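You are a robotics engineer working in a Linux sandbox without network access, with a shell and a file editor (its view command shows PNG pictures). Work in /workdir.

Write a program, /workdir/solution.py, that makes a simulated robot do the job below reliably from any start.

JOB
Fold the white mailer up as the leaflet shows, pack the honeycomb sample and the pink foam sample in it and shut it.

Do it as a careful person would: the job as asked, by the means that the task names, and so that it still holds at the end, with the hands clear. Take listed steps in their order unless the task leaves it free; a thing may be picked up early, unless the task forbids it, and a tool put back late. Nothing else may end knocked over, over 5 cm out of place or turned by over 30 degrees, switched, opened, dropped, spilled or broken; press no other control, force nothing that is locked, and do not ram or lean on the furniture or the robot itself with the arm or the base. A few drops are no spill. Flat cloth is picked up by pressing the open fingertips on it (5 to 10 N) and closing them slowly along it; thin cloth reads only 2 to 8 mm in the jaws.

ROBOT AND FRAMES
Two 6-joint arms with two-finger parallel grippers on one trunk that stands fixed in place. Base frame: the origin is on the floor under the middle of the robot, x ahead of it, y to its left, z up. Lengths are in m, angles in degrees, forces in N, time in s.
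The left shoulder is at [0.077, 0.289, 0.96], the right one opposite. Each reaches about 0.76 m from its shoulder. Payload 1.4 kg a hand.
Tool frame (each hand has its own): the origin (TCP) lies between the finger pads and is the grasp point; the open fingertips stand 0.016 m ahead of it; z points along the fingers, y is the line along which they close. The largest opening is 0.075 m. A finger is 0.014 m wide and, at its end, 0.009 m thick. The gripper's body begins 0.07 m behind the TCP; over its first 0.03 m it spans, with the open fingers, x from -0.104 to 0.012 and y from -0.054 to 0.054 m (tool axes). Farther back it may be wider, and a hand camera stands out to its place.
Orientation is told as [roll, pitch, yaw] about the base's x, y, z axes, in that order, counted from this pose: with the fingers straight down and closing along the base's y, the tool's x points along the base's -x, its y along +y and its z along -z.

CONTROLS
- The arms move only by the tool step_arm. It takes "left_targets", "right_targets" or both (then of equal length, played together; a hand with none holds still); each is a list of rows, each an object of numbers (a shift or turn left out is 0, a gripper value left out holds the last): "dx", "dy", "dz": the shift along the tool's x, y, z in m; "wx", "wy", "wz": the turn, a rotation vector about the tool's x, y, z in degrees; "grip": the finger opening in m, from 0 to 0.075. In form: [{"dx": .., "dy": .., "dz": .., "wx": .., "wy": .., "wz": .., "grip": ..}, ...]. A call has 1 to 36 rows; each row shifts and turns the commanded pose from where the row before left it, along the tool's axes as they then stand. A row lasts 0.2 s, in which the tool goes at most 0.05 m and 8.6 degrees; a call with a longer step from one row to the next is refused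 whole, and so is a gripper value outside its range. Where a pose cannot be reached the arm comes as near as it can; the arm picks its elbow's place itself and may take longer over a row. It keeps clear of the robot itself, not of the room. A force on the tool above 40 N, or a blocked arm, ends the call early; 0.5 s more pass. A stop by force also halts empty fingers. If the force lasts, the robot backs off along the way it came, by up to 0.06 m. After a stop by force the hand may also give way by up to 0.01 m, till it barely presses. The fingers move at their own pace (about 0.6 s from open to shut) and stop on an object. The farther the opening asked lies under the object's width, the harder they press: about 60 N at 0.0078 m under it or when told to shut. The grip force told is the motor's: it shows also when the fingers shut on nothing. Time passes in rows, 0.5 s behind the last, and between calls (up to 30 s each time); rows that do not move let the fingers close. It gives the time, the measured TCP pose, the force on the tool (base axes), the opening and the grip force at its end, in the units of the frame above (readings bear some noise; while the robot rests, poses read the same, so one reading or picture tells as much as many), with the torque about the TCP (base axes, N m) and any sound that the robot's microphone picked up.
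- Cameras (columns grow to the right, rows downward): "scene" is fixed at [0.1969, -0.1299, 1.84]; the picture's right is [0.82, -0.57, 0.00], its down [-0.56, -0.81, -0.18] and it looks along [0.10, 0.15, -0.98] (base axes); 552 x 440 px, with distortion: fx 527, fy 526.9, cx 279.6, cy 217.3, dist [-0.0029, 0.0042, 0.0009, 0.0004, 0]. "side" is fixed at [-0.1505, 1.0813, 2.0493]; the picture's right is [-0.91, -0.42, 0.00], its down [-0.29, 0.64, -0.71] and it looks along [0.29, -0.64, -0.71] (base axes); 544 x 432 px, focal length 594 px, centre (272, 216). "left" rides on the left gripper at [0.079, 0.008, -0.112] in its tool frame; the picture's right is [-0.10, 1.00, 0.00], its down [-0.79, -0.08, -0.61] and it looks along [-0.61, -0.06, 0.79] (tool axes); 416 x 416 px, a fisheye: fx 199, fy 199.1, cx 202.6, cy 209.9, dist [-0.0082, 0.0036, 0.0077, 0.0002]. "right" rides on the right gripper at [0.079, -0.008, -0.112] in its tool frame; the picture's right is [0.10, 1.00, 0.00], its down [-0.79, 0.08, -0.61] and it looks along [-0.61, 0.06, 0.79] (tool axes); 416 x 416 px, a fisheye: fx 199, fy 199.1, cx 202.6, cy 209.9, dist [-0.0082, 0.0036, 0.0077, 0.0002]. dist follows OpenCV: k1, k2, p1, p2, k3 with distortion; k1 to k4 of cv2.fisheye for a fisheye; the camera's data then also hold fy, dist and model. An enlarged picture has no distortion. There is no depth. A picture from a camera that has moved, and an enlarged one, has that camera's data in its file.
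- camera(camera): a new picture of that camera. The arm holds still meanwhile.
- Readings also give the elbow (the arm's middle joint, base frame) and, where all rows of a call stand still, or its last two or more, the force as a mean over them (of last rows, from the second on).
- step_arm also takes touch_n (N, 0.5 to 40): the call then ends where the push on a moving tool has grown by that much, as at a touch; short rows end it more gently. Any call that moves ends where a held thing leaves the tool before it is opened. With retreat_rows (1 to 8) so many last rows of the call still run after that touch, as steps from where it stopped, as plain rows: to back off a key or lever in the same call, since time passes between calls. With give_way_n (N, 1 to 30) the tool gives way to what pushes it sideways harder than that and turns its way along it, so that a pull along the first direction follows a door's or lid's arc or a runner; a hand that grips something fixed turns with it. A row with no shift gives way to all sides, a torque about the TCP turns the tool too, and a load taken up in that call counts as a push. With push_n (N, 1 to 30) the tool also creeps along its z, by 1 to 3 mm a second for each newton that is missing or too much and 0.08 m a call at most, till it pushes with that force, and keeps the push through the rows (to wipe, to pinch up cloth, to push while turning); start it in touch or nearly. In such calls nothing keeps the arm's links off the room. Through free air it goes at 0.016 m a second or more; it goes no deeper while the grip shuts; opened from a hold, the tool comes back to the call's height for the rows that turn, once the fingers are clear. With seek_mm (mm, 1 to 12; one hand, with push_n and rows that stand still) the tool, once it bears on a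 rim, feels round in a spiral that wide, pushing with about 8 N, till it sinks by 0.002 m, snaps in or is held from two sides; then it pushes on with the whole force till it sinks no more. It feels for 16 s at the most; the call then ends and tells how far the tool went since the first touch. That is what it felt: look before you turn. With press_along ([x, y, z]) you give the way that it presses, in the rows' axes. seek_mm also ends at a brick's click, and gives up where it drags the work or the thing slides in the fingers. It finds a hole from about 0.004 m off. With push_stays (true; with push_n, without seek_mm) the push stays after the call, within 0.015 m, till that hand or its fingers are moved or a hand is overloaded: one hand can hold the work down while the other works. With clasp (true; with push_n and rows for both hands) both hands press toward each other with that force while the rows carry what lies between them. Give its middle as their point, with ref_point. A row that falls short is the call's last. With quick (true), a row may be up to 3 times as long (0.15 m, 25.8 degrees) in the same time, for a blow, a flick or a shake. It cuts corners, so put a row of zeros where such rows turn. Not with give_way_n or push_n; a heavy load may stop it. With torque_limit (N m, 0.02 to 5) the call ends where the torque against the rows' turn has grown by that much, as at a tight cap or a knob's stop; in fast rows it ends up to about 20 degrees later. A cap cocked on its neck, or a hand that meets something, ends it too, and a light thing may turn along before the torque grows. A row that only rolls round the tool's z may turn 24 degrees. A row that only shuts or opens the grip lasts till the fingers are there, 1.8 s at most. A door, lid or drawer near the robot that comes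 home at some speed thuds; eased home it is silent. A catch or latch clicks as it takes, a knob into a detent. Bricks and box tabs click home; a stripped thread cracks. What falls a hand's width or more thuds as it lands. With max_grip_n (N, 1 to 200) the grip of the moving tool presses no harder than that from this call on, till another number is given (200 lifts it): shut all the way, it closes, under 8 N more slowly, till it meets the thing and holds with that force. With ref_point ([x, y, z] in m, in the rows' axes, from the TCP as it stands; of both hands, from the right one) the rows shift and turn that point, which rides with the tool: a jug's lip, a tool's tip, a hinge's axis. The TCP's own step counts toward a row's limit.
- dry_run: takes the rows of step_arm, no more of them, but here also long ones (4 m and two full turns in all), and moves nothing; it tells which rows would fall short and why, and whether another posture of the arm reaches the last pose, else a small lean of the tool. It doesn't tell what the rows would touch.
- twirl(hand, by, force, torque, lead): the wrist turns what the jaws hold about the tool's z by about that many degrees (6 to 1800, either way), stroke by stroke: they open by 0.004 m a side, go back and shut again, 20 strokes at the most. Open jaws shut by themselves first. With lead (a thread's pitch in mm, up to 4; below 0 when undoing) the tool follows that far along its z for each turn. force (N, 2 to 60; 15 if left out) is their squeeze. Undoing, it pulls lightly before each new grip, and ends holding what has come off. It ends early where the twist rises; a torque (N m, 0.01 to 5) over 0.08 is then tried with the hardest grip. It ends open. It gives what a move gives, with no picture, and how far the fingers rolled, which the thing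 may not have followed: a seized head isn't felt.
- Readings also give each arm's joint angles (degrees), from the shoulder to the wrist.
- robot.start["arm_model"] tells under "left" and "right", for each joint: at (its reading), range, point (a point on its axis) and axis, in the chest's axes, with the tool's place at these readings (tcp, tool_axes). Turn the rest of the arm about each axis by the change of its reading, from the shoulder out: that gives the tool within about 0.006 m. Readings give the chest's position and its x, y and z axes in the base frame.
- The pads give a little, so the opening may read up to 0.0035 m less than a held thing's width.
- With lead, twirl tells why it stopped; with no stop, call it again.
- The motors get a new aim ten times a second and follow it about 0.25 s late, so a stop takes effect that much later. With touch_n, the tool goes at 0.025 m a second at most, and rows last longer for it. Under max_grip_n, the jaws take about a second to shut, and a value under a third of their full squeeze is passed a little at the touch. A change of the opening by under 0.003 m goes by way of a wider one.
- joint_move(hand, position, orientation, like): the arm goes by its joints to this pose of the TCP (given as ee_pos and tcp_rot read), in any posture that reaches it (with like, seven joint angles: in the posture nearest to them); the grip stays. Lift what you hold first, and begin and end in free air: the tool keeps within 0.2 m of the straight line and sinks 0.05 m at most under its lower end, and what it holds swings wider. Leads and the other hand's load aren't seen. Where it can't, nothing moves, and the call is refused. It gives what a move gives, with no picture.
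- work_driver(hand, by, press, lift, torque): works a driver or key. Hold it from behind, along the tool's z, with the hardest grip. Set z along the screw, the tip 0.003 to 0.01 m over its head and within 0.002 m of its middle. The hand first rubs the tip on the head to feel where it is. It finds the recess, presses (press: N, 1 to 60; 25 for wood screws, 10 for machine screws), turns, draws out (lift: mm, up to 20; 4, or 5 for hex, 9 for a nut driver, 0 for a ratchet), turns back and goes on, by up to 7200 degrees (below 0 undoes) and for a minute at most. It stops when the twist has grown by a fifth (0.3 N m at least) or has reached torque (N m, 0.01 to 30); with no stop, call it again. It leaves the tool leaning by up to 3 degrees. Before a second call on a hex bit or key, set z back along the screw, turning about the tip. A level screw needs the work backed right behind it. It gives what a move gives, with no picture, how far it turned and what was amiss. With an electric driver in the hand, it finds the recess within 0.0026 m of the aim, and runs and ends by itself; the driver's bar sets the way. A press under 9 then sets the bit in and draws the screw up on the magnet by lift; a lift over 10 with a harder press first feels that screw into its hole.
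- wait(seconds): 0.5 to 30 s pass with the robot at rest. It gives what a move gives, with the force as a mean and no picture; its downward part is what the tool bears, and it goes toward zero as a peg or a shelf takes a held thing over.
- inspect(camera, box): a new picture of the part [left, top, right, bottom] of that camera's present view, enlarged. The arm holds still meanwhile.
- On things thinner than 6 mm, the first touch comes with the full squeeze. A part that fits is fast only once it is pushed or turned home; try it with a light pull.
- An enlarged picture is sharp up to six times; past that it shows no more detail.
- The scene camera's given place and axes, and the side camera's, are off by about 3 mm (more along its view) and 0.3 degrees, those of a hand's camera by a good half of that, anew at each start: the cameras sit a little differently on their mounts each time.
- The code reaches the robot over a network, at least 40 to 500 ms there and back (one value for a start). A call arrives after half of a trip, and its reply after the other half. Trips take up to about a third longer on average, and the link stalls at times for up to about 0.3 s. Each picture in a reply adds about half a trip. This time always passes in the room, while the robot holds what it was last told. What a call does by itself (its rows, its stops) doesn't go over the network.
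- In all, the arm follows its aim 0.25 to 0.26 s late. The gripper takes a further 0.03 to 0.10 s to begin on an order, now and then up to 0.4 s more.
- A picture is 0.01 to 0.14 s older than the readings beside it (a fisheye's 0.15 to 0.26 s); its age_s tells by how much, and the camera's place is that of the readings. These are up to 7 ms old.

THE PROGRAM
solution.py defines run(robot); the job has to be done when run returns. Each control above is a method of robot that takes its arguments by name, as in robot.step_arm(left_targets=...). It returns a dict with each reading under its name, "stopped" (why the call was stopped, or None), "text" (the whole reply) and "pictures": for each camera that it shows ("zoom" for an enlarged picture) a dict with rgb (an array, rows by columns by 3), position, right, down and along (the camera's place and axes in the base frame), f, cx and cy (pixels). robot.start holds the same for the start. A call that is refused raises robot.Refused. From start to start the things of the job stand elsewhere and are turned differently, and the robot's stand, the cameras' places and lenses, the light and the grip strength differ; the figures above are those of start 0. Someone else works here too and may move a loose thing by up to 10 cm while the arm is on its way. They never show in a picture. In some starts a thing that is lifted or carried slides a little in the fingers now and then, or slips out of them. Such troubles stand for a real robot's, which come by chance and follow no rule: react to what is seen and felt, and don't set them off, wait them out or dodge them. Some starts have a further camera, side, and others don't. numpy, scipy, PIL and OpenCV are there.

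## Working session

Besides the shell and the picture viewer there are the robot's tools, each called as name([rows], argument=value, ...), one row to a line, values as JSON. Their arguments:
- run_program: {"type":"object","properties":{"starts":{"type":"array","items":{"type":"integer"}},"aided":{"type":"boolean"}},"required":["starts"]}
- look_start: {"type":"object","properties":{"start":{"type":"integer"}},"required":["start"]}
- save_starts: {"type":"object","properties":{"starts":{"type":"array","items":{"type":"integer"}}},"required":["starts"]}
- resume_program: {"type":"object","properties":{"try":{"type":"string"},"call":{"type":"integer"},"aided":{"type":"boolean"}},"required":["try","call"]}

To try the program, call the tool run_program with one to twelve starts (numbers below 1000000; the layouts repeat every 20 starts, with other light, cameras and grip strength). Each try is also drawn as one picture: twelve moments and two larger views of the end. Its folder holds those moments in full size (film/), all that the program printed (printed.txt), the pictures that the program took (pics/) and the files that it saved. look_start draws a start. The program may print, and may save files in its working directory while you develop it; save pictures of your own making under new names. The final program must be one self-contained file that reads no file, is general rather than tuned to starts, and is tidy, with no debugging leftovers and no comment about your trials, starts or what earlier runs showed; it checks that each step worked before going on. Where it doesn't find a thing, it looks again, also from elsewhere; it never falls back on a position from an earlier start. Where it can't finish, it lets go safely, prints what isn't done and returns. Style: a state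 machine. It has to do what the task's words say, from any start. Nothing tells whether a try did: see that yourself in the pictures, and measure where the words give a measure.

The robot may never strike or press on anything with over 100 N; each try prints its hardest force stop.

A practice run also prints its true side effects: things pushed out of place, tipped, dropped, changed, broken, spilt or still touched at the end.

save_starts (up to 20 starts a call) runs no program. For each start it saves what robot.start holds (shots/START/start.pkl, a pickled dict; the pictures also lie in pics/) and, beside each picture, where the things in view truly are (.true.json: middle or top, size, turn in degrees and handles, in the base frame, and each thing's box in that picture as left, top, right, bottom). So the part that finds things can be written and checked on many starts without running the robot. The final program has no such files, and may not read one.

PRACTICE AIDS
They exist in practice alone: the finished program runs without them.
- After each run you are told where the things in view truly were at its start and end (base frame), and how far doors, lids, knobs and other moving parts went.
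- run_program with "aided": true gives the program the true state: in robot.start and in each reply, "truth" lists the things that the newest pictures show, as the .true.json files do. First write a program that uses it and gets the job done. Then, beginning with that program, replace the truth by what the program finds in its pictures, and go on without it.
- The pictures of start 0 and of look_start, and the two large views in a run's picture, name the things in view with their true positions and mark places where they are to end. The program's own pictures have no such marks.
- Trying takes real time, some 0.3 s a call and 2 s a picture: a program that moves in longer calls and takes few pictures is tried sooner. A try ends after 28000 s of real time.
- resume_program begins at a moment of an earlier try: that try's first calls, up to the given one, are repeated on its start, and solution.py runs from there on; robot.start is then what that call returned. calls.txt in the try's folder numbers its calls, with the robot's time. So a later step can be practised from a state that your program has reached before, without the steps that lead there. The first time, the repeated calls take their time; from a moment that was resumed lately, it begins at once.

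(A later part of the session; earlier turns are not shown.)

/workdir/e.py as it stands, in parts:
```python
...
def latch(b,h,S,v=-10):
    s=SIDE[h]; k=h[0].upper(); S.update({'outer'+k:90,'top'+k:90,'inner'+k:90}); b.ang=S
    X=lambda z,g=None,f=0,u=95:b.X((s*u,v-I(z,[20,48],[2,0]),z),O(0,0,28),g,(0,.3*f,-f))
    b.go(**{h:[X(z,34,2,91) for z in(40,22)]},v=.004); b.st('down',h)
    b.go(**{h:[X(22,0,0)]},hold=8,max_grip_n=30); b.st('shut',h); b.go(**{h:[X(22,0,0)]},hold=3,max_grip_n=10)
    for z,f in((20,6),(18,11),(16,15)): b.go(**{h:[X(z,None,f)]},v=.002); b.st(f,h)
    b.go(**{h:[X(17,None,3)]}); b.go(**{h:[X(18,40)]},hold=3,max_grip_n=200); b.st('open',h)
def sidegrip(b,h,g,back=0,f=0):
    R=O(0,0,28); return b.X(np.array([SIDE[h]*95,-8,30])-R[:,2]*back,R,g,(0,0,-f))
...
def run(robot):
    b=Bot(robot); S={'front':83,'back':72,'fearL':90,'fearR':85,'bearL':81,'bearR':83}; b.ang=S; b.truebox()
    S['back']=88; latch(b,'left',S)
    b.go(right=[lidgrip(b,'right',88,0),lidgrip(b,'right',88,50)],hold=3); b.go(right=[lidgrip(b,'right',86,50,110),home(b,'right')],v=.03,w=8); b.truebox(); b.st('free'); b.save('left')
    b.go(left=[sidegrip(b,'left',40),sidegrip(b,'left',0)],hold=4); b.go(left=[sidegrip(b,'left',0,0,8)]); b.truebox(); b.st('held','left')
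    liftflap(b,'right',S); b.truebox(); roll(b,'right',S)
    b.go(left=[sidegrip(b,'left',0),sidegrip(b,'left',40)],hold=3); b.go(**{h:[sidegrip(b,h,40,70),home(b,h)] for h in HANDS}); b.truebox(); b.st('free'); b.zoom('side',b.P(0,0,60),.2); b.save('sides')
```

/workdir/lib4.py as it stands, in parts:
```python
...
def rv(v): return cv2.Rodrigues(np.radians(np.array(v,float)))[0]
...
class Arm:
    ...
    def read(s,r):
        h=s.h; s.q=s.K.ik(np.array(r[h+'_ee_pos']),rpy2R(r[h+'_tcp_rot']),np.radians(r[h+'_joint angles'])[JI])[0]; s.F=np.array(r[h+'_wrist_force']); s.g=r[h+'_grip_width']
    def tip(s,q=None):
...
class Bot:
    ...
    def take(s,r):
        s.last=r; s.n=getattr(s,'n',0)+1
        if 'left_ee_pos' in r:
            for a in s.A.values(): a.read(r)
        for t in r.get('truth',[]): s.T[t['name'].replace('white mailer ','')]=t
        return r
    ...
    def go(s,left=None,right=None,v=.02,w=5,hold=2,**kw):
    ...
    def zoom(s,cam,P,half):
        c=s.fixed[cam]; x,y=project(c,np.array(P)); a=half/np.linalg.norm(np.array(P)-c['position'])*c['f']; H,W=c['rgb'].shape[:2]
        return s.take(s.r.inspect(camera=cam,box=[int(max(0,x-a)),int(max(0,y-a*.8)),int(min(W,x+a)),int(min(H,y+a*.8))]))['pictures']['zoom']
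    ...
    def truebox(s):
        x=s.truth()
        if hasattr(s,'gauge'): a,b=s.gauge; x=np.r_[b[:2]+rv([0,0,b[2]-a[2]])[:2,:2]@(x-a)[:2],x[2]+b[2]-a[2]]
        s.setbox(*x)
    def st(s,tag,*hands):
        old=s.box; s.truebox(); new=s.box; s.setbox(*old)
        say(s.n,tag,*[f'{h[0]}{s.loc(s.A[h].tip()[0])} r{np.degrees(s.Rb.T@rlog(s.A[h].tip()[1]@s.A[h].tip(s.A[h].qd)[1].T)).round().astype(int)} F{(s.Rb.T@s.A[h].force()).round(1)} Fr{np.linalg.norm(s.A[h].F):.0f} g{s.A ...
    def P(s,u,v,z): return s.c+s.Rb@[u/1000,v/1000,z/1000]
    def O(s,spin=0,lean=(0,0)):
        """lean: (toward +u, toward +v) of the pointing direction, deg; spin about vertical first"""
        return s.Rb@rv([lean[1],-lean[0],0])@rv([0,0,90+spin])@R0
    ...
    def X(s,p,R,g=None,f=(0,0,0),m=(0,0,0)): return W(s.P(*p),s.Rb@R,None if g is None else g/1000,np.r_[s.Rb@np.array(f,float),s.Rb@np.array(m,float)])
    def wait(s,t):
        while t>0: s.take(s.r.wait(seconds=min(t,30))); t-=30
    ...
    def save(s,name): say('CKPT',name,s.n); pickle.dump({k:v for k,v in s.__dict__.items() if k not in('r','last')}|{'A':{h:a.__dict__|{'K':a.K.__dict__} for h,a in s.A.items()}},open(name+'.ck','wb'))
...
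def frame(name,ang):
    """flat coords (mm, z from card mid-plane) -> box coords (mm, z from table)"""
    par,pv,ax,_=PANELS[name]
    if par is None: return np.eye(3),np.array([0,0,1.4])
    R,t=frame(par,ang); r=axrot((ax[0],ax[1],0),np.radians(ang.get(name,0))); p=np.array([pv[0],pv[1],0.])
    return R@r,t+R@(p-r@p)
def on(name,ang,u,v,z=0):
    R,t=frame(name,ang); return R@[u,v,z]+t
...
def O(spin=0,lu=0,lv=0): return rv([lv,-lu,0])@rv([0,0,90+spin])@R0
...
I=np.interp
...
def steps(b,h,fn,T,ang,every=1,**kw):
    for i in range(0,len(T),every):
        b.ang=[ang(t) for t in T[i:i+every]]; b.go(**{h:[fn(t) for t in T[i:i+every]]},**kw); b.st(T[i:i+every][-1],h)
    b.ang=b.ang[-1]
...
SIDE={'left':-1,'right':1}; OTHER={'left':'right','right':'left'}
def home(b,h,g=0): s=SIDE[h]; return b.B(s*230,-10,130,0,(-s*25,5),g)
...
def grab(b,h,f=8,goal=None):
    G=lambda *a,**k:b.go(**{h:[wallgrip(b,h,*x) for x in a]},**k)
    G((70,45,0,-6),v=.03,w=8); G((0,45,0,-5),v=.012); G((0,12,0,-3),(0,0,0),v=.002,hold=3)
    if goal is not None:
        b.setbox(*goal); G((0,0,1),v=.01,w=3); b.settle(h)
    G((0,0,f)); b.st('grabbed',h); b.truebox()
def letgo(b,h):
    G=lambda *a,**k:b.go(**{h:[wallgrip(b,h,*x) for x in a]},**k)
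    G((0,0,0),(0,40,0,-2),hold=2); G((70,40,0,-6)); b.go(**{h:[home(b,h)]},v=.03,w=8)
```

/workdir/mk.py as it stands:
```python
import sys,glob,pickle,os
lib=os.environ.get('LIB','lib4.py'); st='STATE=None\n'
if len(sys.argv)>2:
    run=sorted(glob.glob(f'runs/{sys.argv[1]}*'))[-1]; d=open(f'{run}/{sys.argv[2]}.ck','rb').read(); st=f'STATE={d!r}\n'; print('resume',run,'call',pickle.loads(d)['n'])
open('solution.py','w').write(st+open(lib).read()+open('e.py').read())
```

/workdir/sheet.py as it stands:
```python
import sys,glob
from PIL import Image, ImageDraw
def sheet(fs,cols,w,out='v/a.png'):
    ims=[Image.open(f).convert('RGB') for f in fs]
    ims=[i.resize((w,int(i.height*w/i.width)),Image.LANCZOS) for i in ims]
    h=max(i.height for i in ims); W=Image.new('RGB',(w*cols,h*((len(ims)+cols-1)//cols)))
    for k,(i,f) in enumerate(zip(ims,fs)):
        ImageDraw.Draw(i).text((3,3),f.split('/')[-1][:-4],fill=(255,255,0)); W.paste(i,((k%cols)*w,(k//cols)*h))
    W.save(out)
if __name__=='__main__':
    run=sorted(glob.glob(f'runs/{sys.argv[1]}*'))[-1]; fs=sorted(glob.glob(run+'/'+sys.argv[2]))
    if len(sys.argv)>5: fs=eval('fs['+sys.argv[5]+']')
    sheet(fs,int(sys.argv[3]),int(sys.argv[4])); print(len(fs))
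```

```bash
cd /workdir; ./lg 'fear|bear|lid' | grep -v 'slide\|hover' | grep -v '^[0-9]* \(12\|35\|60\|85\|20\|50\|80\) r'
```

```text
186 down l[-87.1 -9.5 21.9] F[0.9 0.9 -0.9] Fr3 g34.7 front=85 back=88 outerL=89 topL=96 innerL=55 | box [-0.1 -0. ] -0.0 
187 shut l[-95.7 -10.2 23.7] F[-0.1 0.4 -0.2] Fr3 g8.7 front=83 back=88 outerL=90 topL=69 innerL=111 | box [0.3 -0.3] 0.2 
189 6 l[-96.6 -10.5 22.5] F[-0.3 -2.3 7.5] Fr14 g8.6 front=83 back=88 outerL=90 topL=70 innerL=110 | box [0.3 -0.3] 0.2 
190 11 l[-97.4 -10.5 21.9] F[-0.5 -5.3 15.4] Fr25 g8.6 front=83 back=88 outerL=90 topL=70 innerL=110 | box [0.4 -0.6] 0.0 
191 15 l[-97.5 -11.6 20.2] F[-0.6 -7.4 21.3] Fr28 g8.6 front=83 back=88 outerL=90 topL=70 innerL=110 | box [0.5 -0.6] -0.0 
193 open l[-95.8 -10.7 21.7] F[-0.3 -2.1 5. ] Fr1 g39.3 front=83 back=88 outerL=90 topL=70 innerL=109 | box [0.5 -0.3] 0.1 
195 free front=83 back=88 outerL=90 topL=70 innerL=109 | box [0. 0.] 0.0 
CKPT left 195
197 held l[-95.9 -8.8 28.1] F[-0.1 -1. 9.1] Fr2 g8.4 front=83 back=88 outerL=90 topL=70 innerL=110 | box [0. 0.] 0.0 2
203 down r[235.7 -22.2 -1.9] F[0.1 0.1 3.8] Fr7 g0.3 front=83 back=87 outerL=90 topL=70 innerL=110 | box [0.1 -0.2] 0.0 2
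212 rest r[226.8 -25. 81.1] F[-0.1 0.1 -0.8] Fr3 g0.3 front=83 back=87 outerL=90 outerR=38 topL=69 topR=9 innerL=111 | box [-1.3 -0.8] 0.0 2
213 up r[118.6 -11.7 86.9] F[0.9 -0. 0.2] Fr5 g0.3 front=83 back=87 outerL=90 outerR=79 topL=69 topR=10 innerL=111 | box [0.1 0.3] 0.1 2
217 110 r[93.2 -12.7 50.5] F[-1.4 0.1 3.2] Fr4 g42.0 front=83 back=87 outerL=90 outerR=88 topL=69 topR=92 innerL=111 innerR=32 | box [0.2 0.1] 0.1 1
218 120 r[91.2 -12.3 47.7] F[-2.1 0.2 2.7] Fr4 g42.0 front=83 back=87 outerL=90 outerR=88 topL=69 topR=93 innerL=111 innerR=35 | box [0.1 0.1] 0.1 1
CKPT midR 219
220 down r[84.3 -7.1 26.3] F[-0.6 -0.2 2.1] Fr3 g34.5 front=84 back=87 outerL=90 outerR=88 topL=69 topR=93 innerL=111 innerR=55 | box [0.9 -0. ] 0.2 1
221 shut r[94.2 -6.5 26.9] F[0.5 0.1 1. ] Fr4 g9.1 front=84 back=87 outerL=90 outerR=90 topL=69 topR=69 innerL=111 innerR=111 | box [-0.5 -0. ] 0.2 1
223 6 r[96.2 -6.4 24. ] F[0.5 -1.5 6.3] Fr10 g9.2 front=84 back=87 outerL=90 outerR=90 topL=69 topR=69 innerL=111 innerR=111 | box [-0.5 -0. ] 0.2 1
224 11 r[96.8 -6.6 21.7] F[0.5 -2.9 11. ] Fr16 g9.2 front=84 back=87 outerL=90 outerR=90 topL=68 topR=76 innerL=112 innerR=104 | box [-0.3 0.1] 0.1 1
 ! 225 ['heard: click']
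225 15 r[97. -6.9 19. ] F[0.4 -4. 14.6] Fr18 g9.1 front=84 back=87 outerL=90 outerR=90 topL=68 topR=82 innerL=112 innerR=98 | box [-0.4 0. ] -0.1 1
227 open r[97.3 -10.2 21.7] F[0.5 -0. 0.1] Fr2 g40.2 front=84 back=87 outerL=90 outerR=90 topL=68 topR=82 innerL=112 innerR=98 | box [0. -1.1] -0.0 1
229 free front=84 back=87 outerL=52 outerR=90 topL=53 topR=82 innerL=63 innerR=98 | box [0. 0.] 0.0 
CKPT sides 230
```

```bash
cd /workdir; python - <<'E'
s=open('e.py').read()
a=s.index("    b.go(**{h:[X(22,0,0)]},hold=8"); c=s.index("def sidegrip")
s=s[:a]+'''    for g in(8.3,9.2,7.3):
        n=b.clicks; b.go(**{h:[X(24,g,0)]},hold=5); b.st('shut',h)
        for z,f in((22,5),(20,9),(18,12),(15,14)):
            b.go(**{h:[X(z,None,f)]},v=.002); b.st(f,h)
            if b.clicks>n: break
        b.go(**{h:[X(19,None,3)]}); b.go(**{h:[X(20,22)]},hold=3); b.st('open',h)
        if b.clicks>n: break
        b.go(**{h:[X(24)]})
    b.go(**{h:[X(24,40)]})
'''+s[c:]
s=s.replace("b=Bot(robot);","b=Bot(robot); b.clicks=0;").replace("(22,5)","(22,5)").replace("for z in(40,22)","for z in(40,24)")
open('e.py','w').write(s)
s=open('lib4.py').read()
s=s.replace("        for t in r.get('truth',[])","        s.clicks=getattr(s,'clicks',0)+('click' in r['text'])\n        for t in r.get('truth',[])").replace("s.g=r[h+'_grip_width']","s.g=r[h+'_grip_width']; s.gf=r[h+'_gripper_force']").replace("g{s.A[h].g*1000:.1f}'","g{s.A[h].g*1000:.1f}/{s.A[h].gf:.0f}'")
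open('lib4.py','w').write(s)
E
./dd 048 midL | cut -c1-150
```

```text
resume runs/048_start19 call 183
```

resume_program(try="048_start19", call=183, aided=true)

```text
start 19: the program ran to its end; ended at 636 s after 60 calls; force stops 0; side effects: none; picture: runs/050_start19/film.png
truly, at the start (base frame, m): white mailer middle [0.319, 0.122, 0.741], turned -91.0 degrees; honeycomb sample middle [0.42, -0.144, 0.749], turned 72.0 degrees; white mailer inside top [0.323, 0.122, 0.743], turned -91.0 degrees; pink foam sample middle [0.605, -0.082, 0.748], turned 38.0 degrees; white mailer front wall middle [0.238, 0.123, 0.741], turned to -0.0 degrees (shut 90.0, open 0.0); white mailer back wall middle [0.4, 0.121, 0.741], turned to -0.0 degrees (shut 90.0, open 0.0); white mailer left outer wall middle [0.32, 0.25, 0.741], turned to -0.0 degrees (shut 90.0, open 0.0); white mailer left front ear middle [0.241, 0.24, 0.741], turned to -0.0 degrees (shut 90.0, open 0.0); white mailer right outer wall middle [0.318, -0.006, 0.741], turned to -0.0 degrees (shut 90.0, open 0.0); white mailer left back ear middle [0.4, 0.238, 0.741], turned to 0.0 degrees (shut 90.0, open 0.0); white mailer right front ear middle [0.238, 0.005, 0.741], turned to -0.0 degrees (shut 90.0, open 0.0); white mailer left wall top middle [0.321, 0.283, 0.741], turned to -0.0 degrees (shut 90.0, open 0.0); white mailer right back ear middle [0.397, 0.004, 0.741], turned to 0.0 degrees (shut 90.0, open 0.0); white mailer right wall top middle [0.317, -0.039, 0.741], turned to -0.0 degrees (shut 90.0, open 0.0); white mailer lid middle [0.48, 0.12, 0.741], turned to -0.0 degrees (shut 90.0, open 0.0); white mailer left inner wall middle [0.321, 0.315, 0.741], turned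 to -0.0 degrees (shut 90.0, open 0.0)
truly, at the end (base frame, m): white mailer middle [0.371, 0.194, 0.741], turned -83.0 degrees; honeycomb sample middle [0.42, -0.144, 0.749], turned 72.0 degrees; white mailer inside top [0.375, 0.194, 0.743], turned -83.0 degrees; pink foam sample middle [0.605, -0.082, 0.748], turned 38.0 degrees; white mailer left lid wing middle [0.414, 0.308, 0.851], turned to 0.0 degrees (shut 90.0, open 0.0); white mailer right lid wing middle [0.439, 0.092, 0.851], turned to -0.1 degrees (shut 90.0, open 0.0); white mailer left wall top middle [0.36, 0.288, 0.801], turned to 80.0 degrees (shut 90.0, open 0.0); white mailer right wall top middle [0.382, 0.099, 0.801], turned to 82.8 degrees (shut 90.0, open 0.0); white mailer left outer wall middle [0.36, 0.292, 0.771], turned to 89.6 degrees (shut 90.0, open 0.0); white mailer right outer wall middle [0.383, 0.096, 0.771], turned to 89.5 degrees (shut 90.0, open 0.0); white mailer left front ear middle [0.329, 0.285, 0.772], turned to 89.4 degrees (shut 90.0, open 0.0); white mailer left inner wall middle [0.361, 0.285, 0.773], turned to 99.1 degrees (shut 90.0, open 0.0); white mailer right front ear middle [0.351, 0.096, 0.772], turned to 89.4 degrees (shut 90.0, open 0.0); white mailer right inner wall middle [0.382, 0.103, 0.773], turned to 96.4 degrees (shut 90.0, open 0.0); white mailer right back ear middle [0.412, 0.103, 0.77], turned to 89.4 degrees (shut 90.0, open 0.0); white mailer lid middle [0.426, 0.2, 0.85], turned to 0.9 degrees (shut 90.0, open 0.0)
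truly, parts that move: white mailer front wall turns from 90 (shut) to 0 (open) degrees: -0 at the start, -0 to 85.2 on the way, 84.5 at the end; white mailer back wall turns from 90 (shut) to 0 (open) degrees: -0 at the start, -0 to 87.9 on the way, 87.8 at the end; white mailer left outer wall turns from 90 (shut) to 0 (open) degrees: -0 at the start, -0 to 90.3 on the way, 89.6 at the end; white mailer left front ear turns from 90 (shut) to 0 (open) degrees: -0 at the start, -0 to 89.8 on the way, 89.4 at the end; white mailer right outer wall turns from 90 (shut) to 0 (open) degrees: -0 at the start, -0 to 90.4 on the way, 89.5 at the end; white mailer left back ear turns from 90 (shut) to 0 (open) degrees: 0 at the start, 0 to 89.8 on the way, 89.4 at the end; white mailer right front ear turns from 90 (shut) to 0 (open) degrees: -0 at the start, -0 to 93.1 on the way, 89.4 at the end; white mailer left wall top turns from 90 (shut) to 0 (open) degrees: -0 at the start, -0 to 96.3 on the way, 80 at the end
```

```bash
cd /workdir; ./lg 'fear|bear|lid' | grep -v 'slide\|hover' | grep -v '^[0-9]* \(35\|60\|85\|20\|50\|80\|110\) r'
```

```text
186 down l[-87.3 -9. 24.3] F[0.9 0.7 -0.3] Fr3 g34.7/1 front=85 back=88 outerL=89 topL=96 innerL=54 | box [-0.2 0. ] -0.2 
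187 shut l[-96.1 -9.2 25.1] F[-0.2 1.2 -1.7] Fr4 g8.7/20 front=83 back=88 outerL=90 topL=70 innerL=110 | box [0.3 -0. ] 0.3 
188 5 l[-96.7 -9.6 24. ] F[-0.3 -1.5 5.5] Fr12 g8.7/21 front=83 back=88 outerL=90 topL=70 innerL=110 | box [0.5 -0.3] 0.1 
189 9 l[-96.7 -9.5 23.3] F[-0.4 -4. 12.2] Fr19 g8.7/20 front=83 back=88 outerL=90 topL=70 innerL=110 | box [0.5 -0.2] 0.1 
 ! 190 ['heard: click']
190 12 l[-97.3 -9.5 21.9] F[-0.6 -5.4 16.3] Fr23 g8.8/21 front=83 back=88 outerL=90 topL=80 innerL=100 | box [0.7 -0.2] 0.2 
192 open l[-95.5 -8.7 23.9] F[-0.3 -1.5 4. ] Fr2 g21.8/0 front=83 back=88 outerL=90 topL=80 innerL=99 | box [0.6 0.1] -0.1 
195 free front=83 back=88 outerL=90 topL=80 innerL=99 | box [0. 0.] 0.0 
CKPT left 195
197 held l[-97.5 -9.7 28.2] F[-0.2 0.1 7. ] Fr2 g8.7/55 front=83 back=88 outerL=90 topL=81 innerL=100 | box [0. 0.] 0.0 1
201 down r[235.1 -22.4 -2. ] F[0.1 0. 3.1] Fr7 g0.1/41 front=83 back=88 outerL=90 topL=81 innerL=100 | box [-0.2 -0.6] -0.1 1
205 12 r[221.1 -22.2 32.6] F[3.3 -0.1 0.2] Fr4 g0.1/40 front=83 back=88 outerL=90 outerR=9 topL=80 topR=7 innerL=100 innerR=7 | box [-1.3 -1.5] -0.4 1
210 rest r[226. -24.2 82.5] F[-0.1 -0.4 0. ] Fr4 g0.1/40 front=83 back=88 outerL=90 outerR=40 topL=80 innerL=100 | box [-1.8 -1.9] -0.4 1
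211 up r[118.9 -11.1 87.3] F[1.7 -0.5 0.7] Fr5 g0.1/41 front=83 back=88 outerL=90 outerR=81 topL=80 topR=2 innerL=100 innerR=2 | box [-0.2 0. ] 0.1 1
216 120 r[94.5 -11.8 50.7] F[-1.4 0. 3.5] Fr6 g42.7/0 front=83 back=88 outerL=90 outerR=89 topL=80 topR=93 innerL=100 innerR=34 | box [0.1 -0. ] 0.0 1
CKPT midR 217
218 down r[84.7 -6.6 30.4] F[-0.4 -0.3 2.8] Fr5 g33.7/1 front=84 back=88 outerL=90 outerR=88 topL=80 topR=94 innerL=100 innerR=51 | box [0.8 -0.3] 0.1 1
 ! 219 ['stopped in row 6 (right hand): the held thing left the tool; ']
219 STOP l[-99.1 -10.2 28.5] F[-0.9 -0.7 8.6] Fr0 g8.7/55 r[92.2 -5.1 31.4] F[0.2 0.2 1.1] Fr1 g9.8/9 front=84 back=88 outerL=90 outerR=90 topL=80 topR=69 innerL=100 innerR=109 | box [-2.9 -0.1] 0.3 1
 jm left None 601.5
 jm right None 602.3
221 again l[-98.2 -10.9 28.2] F[-0.8 -0.7 8.5] Fr3 g8.7/55 r[91.9 -5.8 31.1] F[0.2 0.1 1.3] Fr7 g8.6/27 front=84 back=88 outerL=90 outerR=90 topL=80 topR=69 innerL=100 innerR=111 | box [-2.9 -0.1] 0.3 1
222 shut r[91.9 -5.9 31.1] F[0.1 0.2 1. ] Fr6 g8.6/27 front=84 back=88 outerL=90 outerR=90 topL=80 topR=69 innerL=100 innerR=111 | box [-2.9 -0.1] 0.3 1
223 5 r[93.9 -5.6 28.4] F[0.2 -1. 5.3] Fr11 g8.6/27 front=84 back=88 outerL=90 outerR=90 topL=80 topR=69 innerL=100 innerR=111 | box [-2.6 -0.2] 0.3 1
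224 9 r[94.4 -5.7 27.1] F[0.5 -2.5 9.6] Fr15 g8.6/27 front=84 back=88 outerL=90 outerR=90 topL=80 topR=70 innerL=100 innerR=110 | box [-2.6 -0. ] 0.4 1
225 12 r[94.7 -5.9 26. ] F[0.7 -3.7 13.2] Fr17 g8.6/28 front=84 back=88 outerL=90 outerR=90 topL=80 topR=70 innerL=100 innerR=110 | box [-2.5 0.4] 0.4 1
226 14 r[95. -6. 25.2] F[1. -4.6 15.8] Fr21 g8.6/27 front=84 back=88 outerL=90 outerR=90 topL=80 topR=70 innerL=100 innerR=110 | box [-2.2 0.4] 0.4 1
228 open r[89.2 -6.2 31.4] F[0.3 -0.5 1.9] Fr1 g21.8/0 front=84 back=88 outerL=90 outerR=88 topL=80 topR=70 innerL=100 innerR=92 | box [-1.6 -0.6] 0.7 1
 ! 230 ['stopped in row 2 (right hand): the held thing left the tool; ']
230 STOP l[-98.3 -11. 28.5] F[-0.7 -1.1 9.2] Fr1 g8.7/55 r[92.3 -6.5 31.8] F[0.5 -0.3 1.6] Fr1 g12.9/1 front=84 back=88 outerL=90 outerR=90 topL=80 topR=69 innerL=100 innerR=105 | box [-1.9 -0.7] 0.7 1
 jm left None 617.2
 jm right None 618.5
232 again l[-98.2 -11.9 27.9] F[-0.7 -1.1 9.3] Fr3 g8.7/55 r[92.6 -6.6 32.1] F[0.5 -0.3 1.7] Fr2 g8.9/13 front=84 back=88 outerL=90 outerR=90 topL=80 topR=69 innerL=100 innerR=111 | box [-3. -0.6] 0.7 1
233 shut r[92.3 -6.7 32. ] F[0.6 -0.4 1.8] Fr2 g9.0/11 front=84 back=88 outerL=90 outerR=90 topL=80 topR=69 innerL=100 innerR=111 | box [-3. -0.6] 0.7 1
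234 5 r[93.4 -6.4 29.1] F[0.5 -1.5 5.8] Fr11 g9.6/7 front=84 back=88 outerL=90 outerR=90 topL=80 topR=69 innerL=100 innerR=109 | box [-3. -0.6] 0.7 1
235 9 r[94. -6.5 24.8] F[0.2 -2.2 8.9] Fr11 g10.0/8 front=84 back=88 outerL=90 outerR=90 topL=80 topR=70 innerL=100 innerR=109 | box [-3. -0.6] 0.7 1
236 12 r[94.3 -5.5 17.2] F[-0.6 -1.8 9.5] Fr13 g10.0/9 front=84 back=88 outerL=90 outerR=90 topL=80 topR=70 innerL=100 innerR=109 | box [-2.9 -0.4] 0.8 1
 ! 237 ['heard: click']
237 14 r[96.5 -6.6 3.7] F[-1.7 -0.7 7.9] Fr12 g9.4/6 front=84 back=88 outerL=90 outerR=90 topL=80 topR=84 innerL=100 innerR=97 | box [-1.7 -0.4] 0.7 
239 open r[99.4 -12.4 13.2] F[0.1 0.6 -1.8] Fr4 g22.3/0 front=84 back=88 outerL=90 outerR=90 topL=80 topR=83 innerL=100 innerR=96 | box [-0.5 -1.9] 0.7 
242 free front=84 back=88 outerL=90 outerR=90 topL=80 topR=83 innerL=99 innerR=96 | box [0. 0.] 0.0 
CKPT sides 243
```

```bash
cd /workdir; cp e.py e_sides.py
cat > e.py <<'E'
def lidgrip(b,h,th,g,back=0,f=0):
    s=SIDE[h]; R=rv([th-90,0,0])@O(s*90,-s*58,0); return b.X(on('lid',{'back':th},s*70,155)-R[:,2]*back,R,g,(0,0,-f))
def tuckfold(b,S,top=158):
    h='left'; G=lambda *a,**k:b.go(right=[lidgrip(b,'right',88,*x) for x in a],**k); b.ang=S
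    G((55,110),v=.03,w=8); G((55,0),v=.015); G((10,),(0,),hold=3); G((0,0,5)); b.truebox(); b.st('held','right')
    A=lambda t:S|{'tuck':t}
    def at(t,gap=0,F=1):
        n=frame('tuck',A(t))[0][:,2]; p=on('tuck',A(t),-15,209.9+36)-n*(I(t,[0,70,100,160],[9,5,4,8])+gap)
        return b.X(p,O(-90,15,I(t,[0,60,150],[-5,0,35])),0,n*F*I(t,[0,12,150],[0,3.5,5]))
    w=at(0,12); b.go(left=[b.X((-150,40,240),O(-60,15,0),0),(w[0]+[0,0,.04],)+w[1:],w],v=.03,w=8)
    steps(b,h,at,list(range(0,151,10))+[top],A,4,v=.01); b.zoom('side',b.P(0,0,90),.2); b.wait(12); b.st('held',h)
    T=range(150,79,-10); b.ang=[A(max(t,94)) for t in T]; b.go(left=[at(t,(150-t)/10,0) for t in T]); S['tuck']=94; b.ang=S
    b.go(left=[b.X((-150,-10,200),O(-45,15,0)),home(b,h)],v=.03,w=8); G((0,),(50,),hold=3); b.go(right=[lidgrip(b,'right',88,50,110),home(b,'right')],v=.03,w=8); b.truebox(); b.st('rest')
def wingfold(b,h,S,top=148):
    s=SIDE[h]; o=OTHER[h]; k='wing'+h[0].upper(); b.ang=S; grab(b,o,8); A=lambda t:S|{k:t}; R=O(s*90,-s*58,0)
    def at(t,gap=0,F=1):
        n=frame(k,A(t))[0][:,2]; p=on(k,A(t),s*(87.2+36),162)-n*(I(t,[0,70,110,150],[10,6,6,9])+gap)
        return b.X(p,R,0,n*F*I(t,[0,12],[0,2.5]))
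    w=at(0,12); b.go(**{h:[b.X((s*190,75,130),R,0),w]},v=.03,w=8)
    steps(b,h,at,list(range(0,141,10))+[top],A,4,v=.01); b.zoom('side',b.P(0,0,90),.2); b.wait(12); b.st('held',h)
    T=range(140,69,-10); b.ang=[A(max(t,86)) for t in T]; b.go(**{h:[at(t,(140-t)/10,0) for t in T]}); S[k]=86; b.ang=S
    b.go(**{h:[b.X((s*170,0,130),R),home(b,h)]},v=.03,w=8); letgo(b,o); b.truebox(); b.st('rest')
def run(robot):
    b=Bot(robot); S={'front':84,'back':88}|{k+s:90 for k in('fear','bear','outer','top','inner') for s in'LR'}; b.ang=S; b.truebox()
    tuckfold(b,S); wingfold(b,'left',S); wingfold(b,'right',S); b.zoom('side',b.P(0,0,90),.2); b.save('flaps')
E
./dd 050 sides | cut -c1-150
```

```text
   ! ik short left 1.7 [ 11.  32.  59.  88.  75. -71.]
362 {'r': '87..87 20..20 70..70 -38..-38'} r.body/tuck=7@1 
362 {'r': '87..87 20..20 70..70 -38..-38'} r.body/tuck=7@0 
   ! ik short left 40.8 [ -32.   47.   74.   88.   40. -116.]
   ! ik short left 7.5 [ -23.   41.   89.   75.   36. -116.]
19 {'l': '74..89 75..88 36..40 -116..-116'} r.body/tuck=7@0 
   ! ik short left 10.5 [ -24.   38.   92.   74.   37. -116.]
   ! ik short left 13.1 [ -24.   37.   94.   74.   37. -116.]
   ! ik short left 14.8 [ -25.   36.   96.   74.   37. -116.]
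   ! ik short left 15.4 [ -25.   35.   98.   73.   37. -116.]
335 {'l': '92..98 73..74 37..37 -116..-116'} r.body/tuck=7@0 
   ! ik short left 14.8 [ -25.   34.  101.   72.   37. -116.]
   ! ik short left 13.1 [ -24.   32.  103.   71.   37. -116.]
   ! ik short left 10.2 [ -24.   31.  105.   69.   37. -116.]
   ! ik short left 6.1 [ -23.   30.  107.   68.   36. -116.]
335 {'l': '101..107 68..72 36..37 -116..-116'} r.body/tuck=7@0 
   ! ik short left 1.4 [ -22.   28.  108.   66.   36. -116.]
335 {'l': '108..111 61..66 35..36 -116..-111'} r.body/tuck=7@0 
335 {'l': '111..112 56..60 34..34 -110..-105'} r.body/tuck=7@0 
   ! ik short left 6.7 [ -23.   29.  107.   68.   36. -116.]
   ! ik short left 11.4 [ -24.   31.  105.   70.   37. -116.]
21 {'l': '105..112 57..70 34..37 -116..-106'} r.body/tuck=7@0 
   ! ik short left 63.5 [ -35.   32.  101.   84.   42. -116.]
22 {'l': '100..101 63..84 42..66 -116..-28'} r.body/tuck=7@0 
368 {'r': '87..87 20..20 70..70 -38..-38'} r.body/tuck=7@0 
resume runs/050_start19 call 243
```

```bash
cd /workdir; sed -i "s/O(-90,15,I(t,\[0,60,150\],\[-5,0,35\]))/O(0,20,I(t,[0,60,150],[0,5,35]))/; s/O(-60,15,0),0/O(0,20,0),0/; s/O(-45,15,0)/O(0,20,10)/" e.py; ./dd 050 sides | cut -c1-150
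```

```text
362 {'r': '87..87 20..20 70..70 -38..-38'} r.body/tuck=7@1 
362 {'r': '87..87 20..20 70..70 -38..-38'} r.body/tuck=7@0 
   ! ik short left 40.8 [ -32.   47.   74.   88.   40. -116.]
   ! ik short left 7.5 [ -23.   41.   89.   75.   36. -116.]
19 {'l': '74..89 75..88 36..40 -116..-116'} r.body/tuck=7@0 
   ! ik short left 10.5 [ -24.   38.   92.   74.   37. -116.]
   ! ik short left 13.1 [ -24.   37.   94.   74.   37. -116.]
   ! ik short left 14.8 [ -25.   36.   96.   74.   37. -116.]
   ! ik short left 15.4 [ -25.   35.   98.   73.   37. -116.]
335 {'l': '92..98 73..74 37..37 -116..-116'} r.body/tuck=7@0 
   ! ik short left 14.8 [ -25.   34.  101.   72.   37. -116.]
   ! ik short left 13.1 [ -24.   32.  103.   71.   37. -116.]
   ! ik short left 10.2 [ -24.   31.  105.   69.   37. -116.]
   ! ik short left 6.1 [ -23.   30.  107.   68.   36. -116.]
335 {'l': '101..107 68..72 36..37 -116..-116'} r.body/tuck=7@0 
   ! ik short left 1.4 [ -22.   28.  108.   66.   36. -116.]
335 {'l': '108..111 61..66 35..36 -116..-111'} r.body/tuck=7@0 
335 {'l': '111..112 56..60 34..34 -110..-105'} r.body/tuck=7@0 
   ! ik short left 6.7 [ -23.   29.  107.   68.   36. -116.]
   ! ik short left 11.4 [ -24.   31.  105.   70.   37. -116.]
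21 {'l': '105..112 57..70 34..37 -116..-106'} r.body/tuck=7@0 
   ! ik short left 63.5 [ -35.   32.  101.   84.   42. -116.]
22 {'l': '100..101 63..84 42..66 -116..-28'} r.body/tuck=7@0 
368 {'r': '87..87 20..20 70..70 -38..-38'} r.body/tuck=7@0 
362 {'l': '138..138 23..24 76..76 -68..-68'} l.body/tuck=7@1 
resume runs/050_start19 call 243
```

```bash
cd /workdir; cp e.py /tmp/e0.py; for R in "-60,45,15" "-45,45,20" "-70,48,20" "-30,50,15" "-60,40,25" "-80,45,25"; do echo "== $R"; sed "s/R=O(s\*90,-s\*58,0)\$/sp,lu,lv=$R; R=O(-s*sp,-s*lu,lv)/; s/tuckfold(b,S); wing/S['tuck']=94; wing/" /tmp/e0.py > e.py; python dry.py 050 sides | grep -v '^36' | sed -E "s/\{[^}]*\}//" | tr '\n' ' ' | cut -c1-420; echo; done
```

```text
== -60,45,15
19  r.body/tuck=7@0 l.shank/wingL=1@1  335  l.shank/wingL=-1@0 r.body/tuck=7@0  335  l.shank/wingL=-1@0 r.body/tuck=7@0  335  l.shank/wingL=1@0 r.body/tuck=7@0  335  l.shank/tuck=-1@1 r.body/tuck=7@0 l.shank/wingL=2@3  21  l.shank/tuck=-1@0 r.body/tuck=7@0  22  r.body/tuck=7@0  19  l.body/tuck=7@0 r.shank/wingR=1@1  335  l.body/tuck=7@0 r.shank/wingR=-1@0  335  l.body/tuck=7@0 r.shank/wingR=-1@0  335  l.body/tuck=7@0

== -45,45,20
19  r.body/tuck=7@0 l.shank/wingL=-1@1  335  l.shank/wingL=-1@0 r.body/tuck=7@0  335  l.shank/wingL=-1@0 r.body/tuck=7@0  335  l.shank/wingL=1@0 r.body/tuck=7@0  335  l.shank/tuck=-1@1 r.body/tuck=7@0  21  l.shank/tuck=-1@0 r.body/tuck=7@0  22  r.body/tuck=7@0  19  l.body/tuck=7@0 r.shank/wingR=-1@1  335  l.body/tuck=7@0 r.shank/wingR=-1@0  335  l.body/tuck=7@0 r.shank/wingR=-1@0  335  l.body/tuck=7@0 r.shank/wingR=1

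== -70,48,20
19  r.body/tuck=7@0 l.shank/wingL=-1@1  335  l.shank/wingL=-1@0 r.body/tuck=7@0  335  l.shank/wingL=-1@0 r.body/tuck=7@0  335  l.shank/wingL=1@0 r.body/tuck=7@0  335  r.body/tuck=7@0 l.shank/tuck=-1@1  21  l.shank/tuck=-1@0 r.body/tuck=7@0  22  r.body/tuck=7@0  19  l.body/tuck=7@0 r.shank/wingR=-1@1  335  l.body/tuck=7@0 r.shank/wingR=-1@0  335  l.body/tuck=7@0 r.shank/wingR=-1@0  335  l.body/tuck=7@0 r.shank/wingR=1

== -30,50,15
19  r.body/tuck=7@0 l.shank/wingL=0@1  335  l.shank/wingL=-1@0 r.body/tuck=7@0  335  l.shank/wingL=0@0 r.body/tuck=7@0  335  r.body/tuck=7@0  335  r.body/tuck=7@0 l.shank/tuck=-1@3  21  l.shank/tuck=0@0 r.body/tuck=7@0  22  r.body/tuck=7@0  19  l.body/tuck=7@0 r.shank/wingR=0@1  335  l.body/tuck=7@0 r.shank/wingR=-1@0  335  l.body/tuck=7@0 r.shank/wingR=0@0  335  l.body/tuck=7@0  335  l.body/tuck=7@0 r.shank/tuck=-1@

== -60,40,25
19  r.body/tuck=7@0 l.shank/wingL=-1@1  335  l.shank/wingL=-1@0 r.body/tuck=7@0  335  l.shank/wingL=-1@1 r.body/tuck=7@0  335  l.shank/wingL=-1@0 r.body/tuck=7@0  335  l.shank/tuck=-1@0 r.body/tuck=7@0  21  l.shank/tuck=-1@0 r.body/tuck=7@0  22  r.body/tuck=7@0  19  l.body/tuck=7@0 r.shank/wingR=-1@1  335  l.body/tuck=7@0 r.shank/wingR=-1@0  335  l.body/tuck=7@0 r.shank/wingR=-1@1  335  l.body/tuck=7@0 r.shank/wingR=

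== -80,45,25
19  r.body/tuck=7@0 l.shank/wingL=-1@1  335  l.shank/wingL=-1@0 r.body/tuck=7@0  335  l.shank/wingL=-1@0 r.body/tuck=7@0  335  l.shank/wingL=0@0 r.body/tuck=7@0  335  r.body/tuck=7@0 l.shank/tuck=-1@1  21  l.shank/tuck=-1@0 r.body/tuck=7@0  22  r.body/tuck=7@0  19  l.body/tuck=7@0 r.shank/wingR=-1@1  335  l.body/tuck=7@0 r.shank/wingR=-1@0  335  l.body/tuck=7@0 r.shank/wingR=-1@0  335  l.body/tuck=7@0 r.shank/wingR=0
```

```bash
cd /workdir; python - <<'E'
s=open('/tmp/e0.py').read()
s=s.replace("R=O(s*90,-s*58,0)\n    def","Rt=lambda t:O(-s*35,-s*48,I(t,[40,150],[3,20])); R=Rt(0)\n    def").replace("return b.X(p,R,0,n*F*I(t,[0,12],[0,2.5]))","return b.X(p,Rt(t),0,n*F*I(t,[0,12],[0,2.5]))").replace("s*(87.2+36),162)","s*(87.2+36),157)")
open('e.py','w').write(s)
E
python dry.py 050 sides | grep -v '^36' | sed -E "s/ [lr].body.tuck=7@0//" | grep -v '} *$' | cut -c1-150; python mk.py 050 sides
```

```text
4 {'r': '83..83 9..9 42..42 -41..-41'} r.shank/lid=-1@1 r.shank/wingR=-1@1 
4 {'r': '83..83 9..9 42..42 -41..-41'} r.shank/lid=-1@0 r.shank/wingR=-1@0 
10 {'l': '60..70 72..86 71..71 -10..11'} r.shank/lid=-1@0 r.shank/wingR=-1@0 
335 {'l': '75..86 65..71 71..71 11..12'} l.shank/tuck=-1@0 r.shank/lid=-1@0 r.shank/wingR=-1@0 
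335 {'l': '89..102 52..62 71..73 13..14'} r.shank/lid=-1@0 r.shank/wingR=-1@0 
335 {'l': '108..122 29..46 73..76 15..17'} r.shank/lid=-1@0 r.shank/wingR=-1@0 
335 {'l': '127..138 6..23 77..80 18..19'} r.shank/lid=-1@0 r.shank/wingR=-1@0 r.shank/tuck=0@3 
335 {'l': '138..138 5..5 80..80 19..19'} r.shank/lid=-1@0 r.shank/tuck=-1@0 r.shank/wingR=-1@0 
12 {'l': '106..138 6..48 73..80 15..19'} r.shank/lid=-1@0 r.shank/tuck=0@0 r.shank/wingR=-1@0 
13 {'l': '100..105 63..63 66..69 -28..-11'} r.shank/lid=-1@0 r.shank/wingR=-1@0 
4 {'r': '83..83 9..9 42..42 -41..-41'} r.shank/lid=-1@0 r.shank/wingR=-1@0 
335 {'l': '86..93 62..64 45..45 9..10'} l.shank/wingL=-1@0 
335 {'r': '80..87 17..21 47..48 66..67'} r.shank/wingR=-1@0 
resume runs/050_start19 call 243
```

resume_program(try="050_start19", call=243, aided=true)

```text
start 19: the program ran to its end; ended at 777 s after 51 calls; force stops 0; side effects: none; picture: runs/051_start19/film.png
truly, at the start (base frame, m): white mailer middle [0.319, 0.122, 0.741], turned -91.0 degrees; honeycomb sample middle [0.42, -0.144, 0.749], turned 72.0 degrees; white mailer inside top [0.323, 0.122, 0.743], turned -91.0 degrees; pink foam sample middle [0.605, -0.082, 0.748], turned 38.0 degrees; white mailer front wall middle [0.238, 0.123, 0.741], turned to -0.0 degrees (shut 90.0, open 0.0); white mailer back wall middle [0.4, 0.121, 0.741], turned to -0.0 degrees (shut 90.0, open 0.0); white mailer left outer wall middle [0.32, 0.25, 0.741], turned to -0.0 degrees (shut 90.0, open 0.0); white mailer left front ear middle [0.241, 0.24, 0.741], turned to -0.0 degrees (shut 90.0, open 0.0); white mailer right outer wall middle [0.318, -0.006, 0.741], turned to -0.0 degrees (shut 90.0, open 0.0); white mailer left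 back ear middle [0.4, 0.238, 0.741], turned to 0.0 degrees (shut 90.0, open 0.0); white mailer right front ear middle [0.238, 0.005, 0.741], turned to -0.0 degrees (shut 90.0, open 0.0); white mailer left wall top middle [0.321, 0.283, 0.741], turned to -0.0 degrees (shut 90.0, open 0.0); white mailer right back ear middle [0.397, 0.004, 0.741], turned to 0.0 degrees (shut 90.0, open 0.0); white mailer right wall top middle [0.317, -0.039, 0.741], turned to -0.0 degrees (shut 90.0, open 0.0); white mailer lid middle [0.48, 0.12, 0.741], turned to -0.0 degrees (shut 90.0, open 0.0); white mailer left inner wall middle [0.321, 0.315, 0.741], turned to -0.0 degrees (shut 90.0, open 0.0)
truly, at the end (base frame, m): white mailer middle [0.35, 0.196, 0.741], turned -82.0 degrees; honeycomb sample middle [0.42, -0.144, 0.749], turned 72.0 degrees; white mailer inside top [0.354, 0.196, 0.743], turned -82.0 degrees; pink foam sample middle [0.605, -0.082, 0.748], turned 38.0 degrees; white mailer left lid wing middle [0.382, 0.294, 0.853], turned to 74.1 degrees (shut 90.0, open 0.0); white mailer right lid wing middle [0.409, 0.111, 0.853], turned to 76.5 degrees (shut 90.0, open 0.0); white mailer left wall top middle [0.337, 0.29, 0.801], turned to 80.2 degrees (shut 90.0, open 0.0); white mailer right wall top middle [0.364, 0.102, 0.801], turned to 76.6 degrees (shut 90.0, open 0.0); white mailer left outer wall middle [0.336, 0.293, 0.771], turned to 89.6 degrees (shut 90.0, open 0.0); white mailer right outer wall middle [0.365, 0.098, 0.771], turned to 89.7 degrees (shut 90.0, open 0.0); white mailer left inner wall middle [0.337, 0.286, 0.773], turned to 99.0 degrees (shut 90.0, open 0.0); white mailer left front ear middle [0.308, 0.286, 0.769], turned to 89.5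 degrees (shut 90.0, open 0.0); white mailer left back ear middle [0.369, 0.295, 0.772], turned to 89.4 degrees (shut 90.0, open 0.0); white mailer right front ear middle [0.336, 0.098, 0.769], turned to 89.5 degrees (shut 90.0, open 0.0); white mailer right inner wall middle [0.364, 0.105, 0.773], turned to 102.5 degrees (shut 90.0, open 0.0); white mailer right back ear middle [0.397, 0.106, 0.772], turned to 89.4 degrees (shut 90.0, open 0.0)
truly, parts that move: white mailer front wall turns from 90 (shut) to 0 (open) degrees: -0 at the start, -0 to 91.3 on the way, 90.7 at the end; white mailer back wall turns from 90 (shut) to 0 (open) degrees: -0 at the start, -0 to 90.7 on the way, 82.6 at the end; white mailer left outer wall turns from 90 (shut) to 0 (open) degrees: -0 at the start, -0 to 90.3 on the way, 89.6 at the end; white mailer left front ear turns from 90 (shut) to 0 (open) degrees: -0 at the start, -0 to 89.9 on the way, 89.5 at the end; white mailer right outer wall turns from 90 (shut) to 0 (open) degrees: -0 at the start, -0 to 90.4 on the way, 89.7 at the end; white mailer left back ear turns from 90 (shut) to 0 (open) degrees: 0 at the start, 0 to 89.8 on the way, 89.4 at the end; white mailer right front ear turns from 90 (shut) to 0 (open) degrees: -0 at the start, -0 to 99.6 on the way, 89.5 at the end; white mailer left wall top turns from 90 (shut) to 0 (open) degrees: -0 at the start, -0 to 96.3 on the way, 80.2 at the end
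```

```bash
cd /workdir; ./lg 'fear|bear|outer|top|inner'; python sheet.py 051 'pics/*zoom.png' 4 400
```

```text
249 held r[70.3 56. 104.6] F[-0.3 0.1 4.5] Fr7 g2.5/55 front=85 back=88 | box [0. 0.] 0.0 
251 30 l[-16.8 51.7 191.3] F[-0. 4. 0.7] Fr9 g0.0/42 front=85 back=88 lid=2 tuck=2 | box [-1.5 -10.1] 3.7 
252 70 l[-17.8 52.4 185.9] F[-1.4 4.2 6.9] Fr9 g0.0/42 front=85 back=88 lid=2 wingR=2 | box [-0.8 -12. ] 5.0 
253 110 l[-18.1 67.4 181.4] F[-1.8 2.2 8. ] Fr10 g0.0/42 front=84 back=88 lid=2 wingR=2 | box [-0.7 -12.4] 5.1 
254 150 l[-18.1 85.1 185.5] F[-2.8 -1.9 8.5] Fr9 g0.0/42 front=84 back=88 lid=2 wingR=2 | box [-0.9 -12.1] 5.0 
255 158 l[-17. 95.5 182.7] F[-1.7 0.4 6. ] Fr8 g0.0/42 front=84 back=88 | box [-2.3 -10.1] 3.2 
257 held l[-17.3 95.8 182.5] F[-1.9 0.2 6.3] Fr7 g0.0/42 front=84 back=88 | box [-2.3 -10. ] 3.2 
261 rest front=84 back=88 | box [0. 0.] 0.0 
265 grabbed r[57.8 -55.3 29.4] F[0.2 -0.3 7.9] Fr10 g2.3/55 front=91 back=88 | box [-2.3 -5.2] 0.4 
267 30 l[-121.8 40.2 104.6] F[-0.7 1.5 -0.9] Fr6 g0.0/42 front=91 back=88 wingL=13 | box [-1.2 -3.3] 1.6 1
268 70 l[-105.7 24.9 106.1] F[-2.3 1.5 -0.4] Fr7 g0.0/42 front=91 back=88 wingL=51 | box [-1.3 -4. ] 1.9 1
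269 110 l[-88.8 27.5 104.3] F[-4.9 0.3 0.1] Fr7 g0.0/42 front=91 back=88 wingL=103 | box [1.2 -1.4] 0.3 
270 148 l[-76.7 43.1 104.6] F[-7.2 -1.6 1.9] Fr9 g0.0/42 front=91 back=88 wingL=125 | box [6.7 3.4] -2.1 
272 held l[-75.9 44.1 104.7] F[-6. -0.6 0.9] Fr7 g0.0/42 front=91 back=88 wingL=125 | box [7.4 4. ] -2.2 
277 rest front=91 back=91 wingL=74 | box [0. 0.] 0.0 
281 grabbed l[-53. -54.6 28.5] F[-0.2 0.2 5.5] Fr8 g2.4/55 front=91 back=90 wingL=74 | box [0.8 -2. ] 0.5 
283 30 r[124.4 40.3 96.8] F[1.5 1.5 -1.1] Fr7 g0.1/38 front=91 back=90 wingL=74 wingR=21 | box [1.1 -3. ] -1.5 
284 70 r[105.6 20.9 104.5] F[2.6 0.4 -0.2] Fr4 g0.1/38 front=91 back=90 wingL=74 wingR=68 | box [1. -2.9] -1.5 
285 110 r[82.4 23. 104.9] F[2.7 -0.4 -0.1] Fr3 g0.1/37 front=91 back=90 wingL=74 wingR=116 | box [0.7 -2.5] -1.2 
286 148 r[73.5 43.7 103.8] F[4. -0.5 0.2] Fr5 g0.1/38 front=91 back=90 wingL=74 wingR=130 | box [-1.7 1.1] 0.6 
288 held r[72.2 44.9 103.9] F[2.9 0.1 -0.5] Fr5 g0.1/38 front=91 back=90 wingL=74 wingR=129 | box [-2.7 1.6] 0.9 
293 rest front=91 back=83 wingL=74 wingR=76 | box [0. 0.] 0.0 
CKPT flaps 294
5
```

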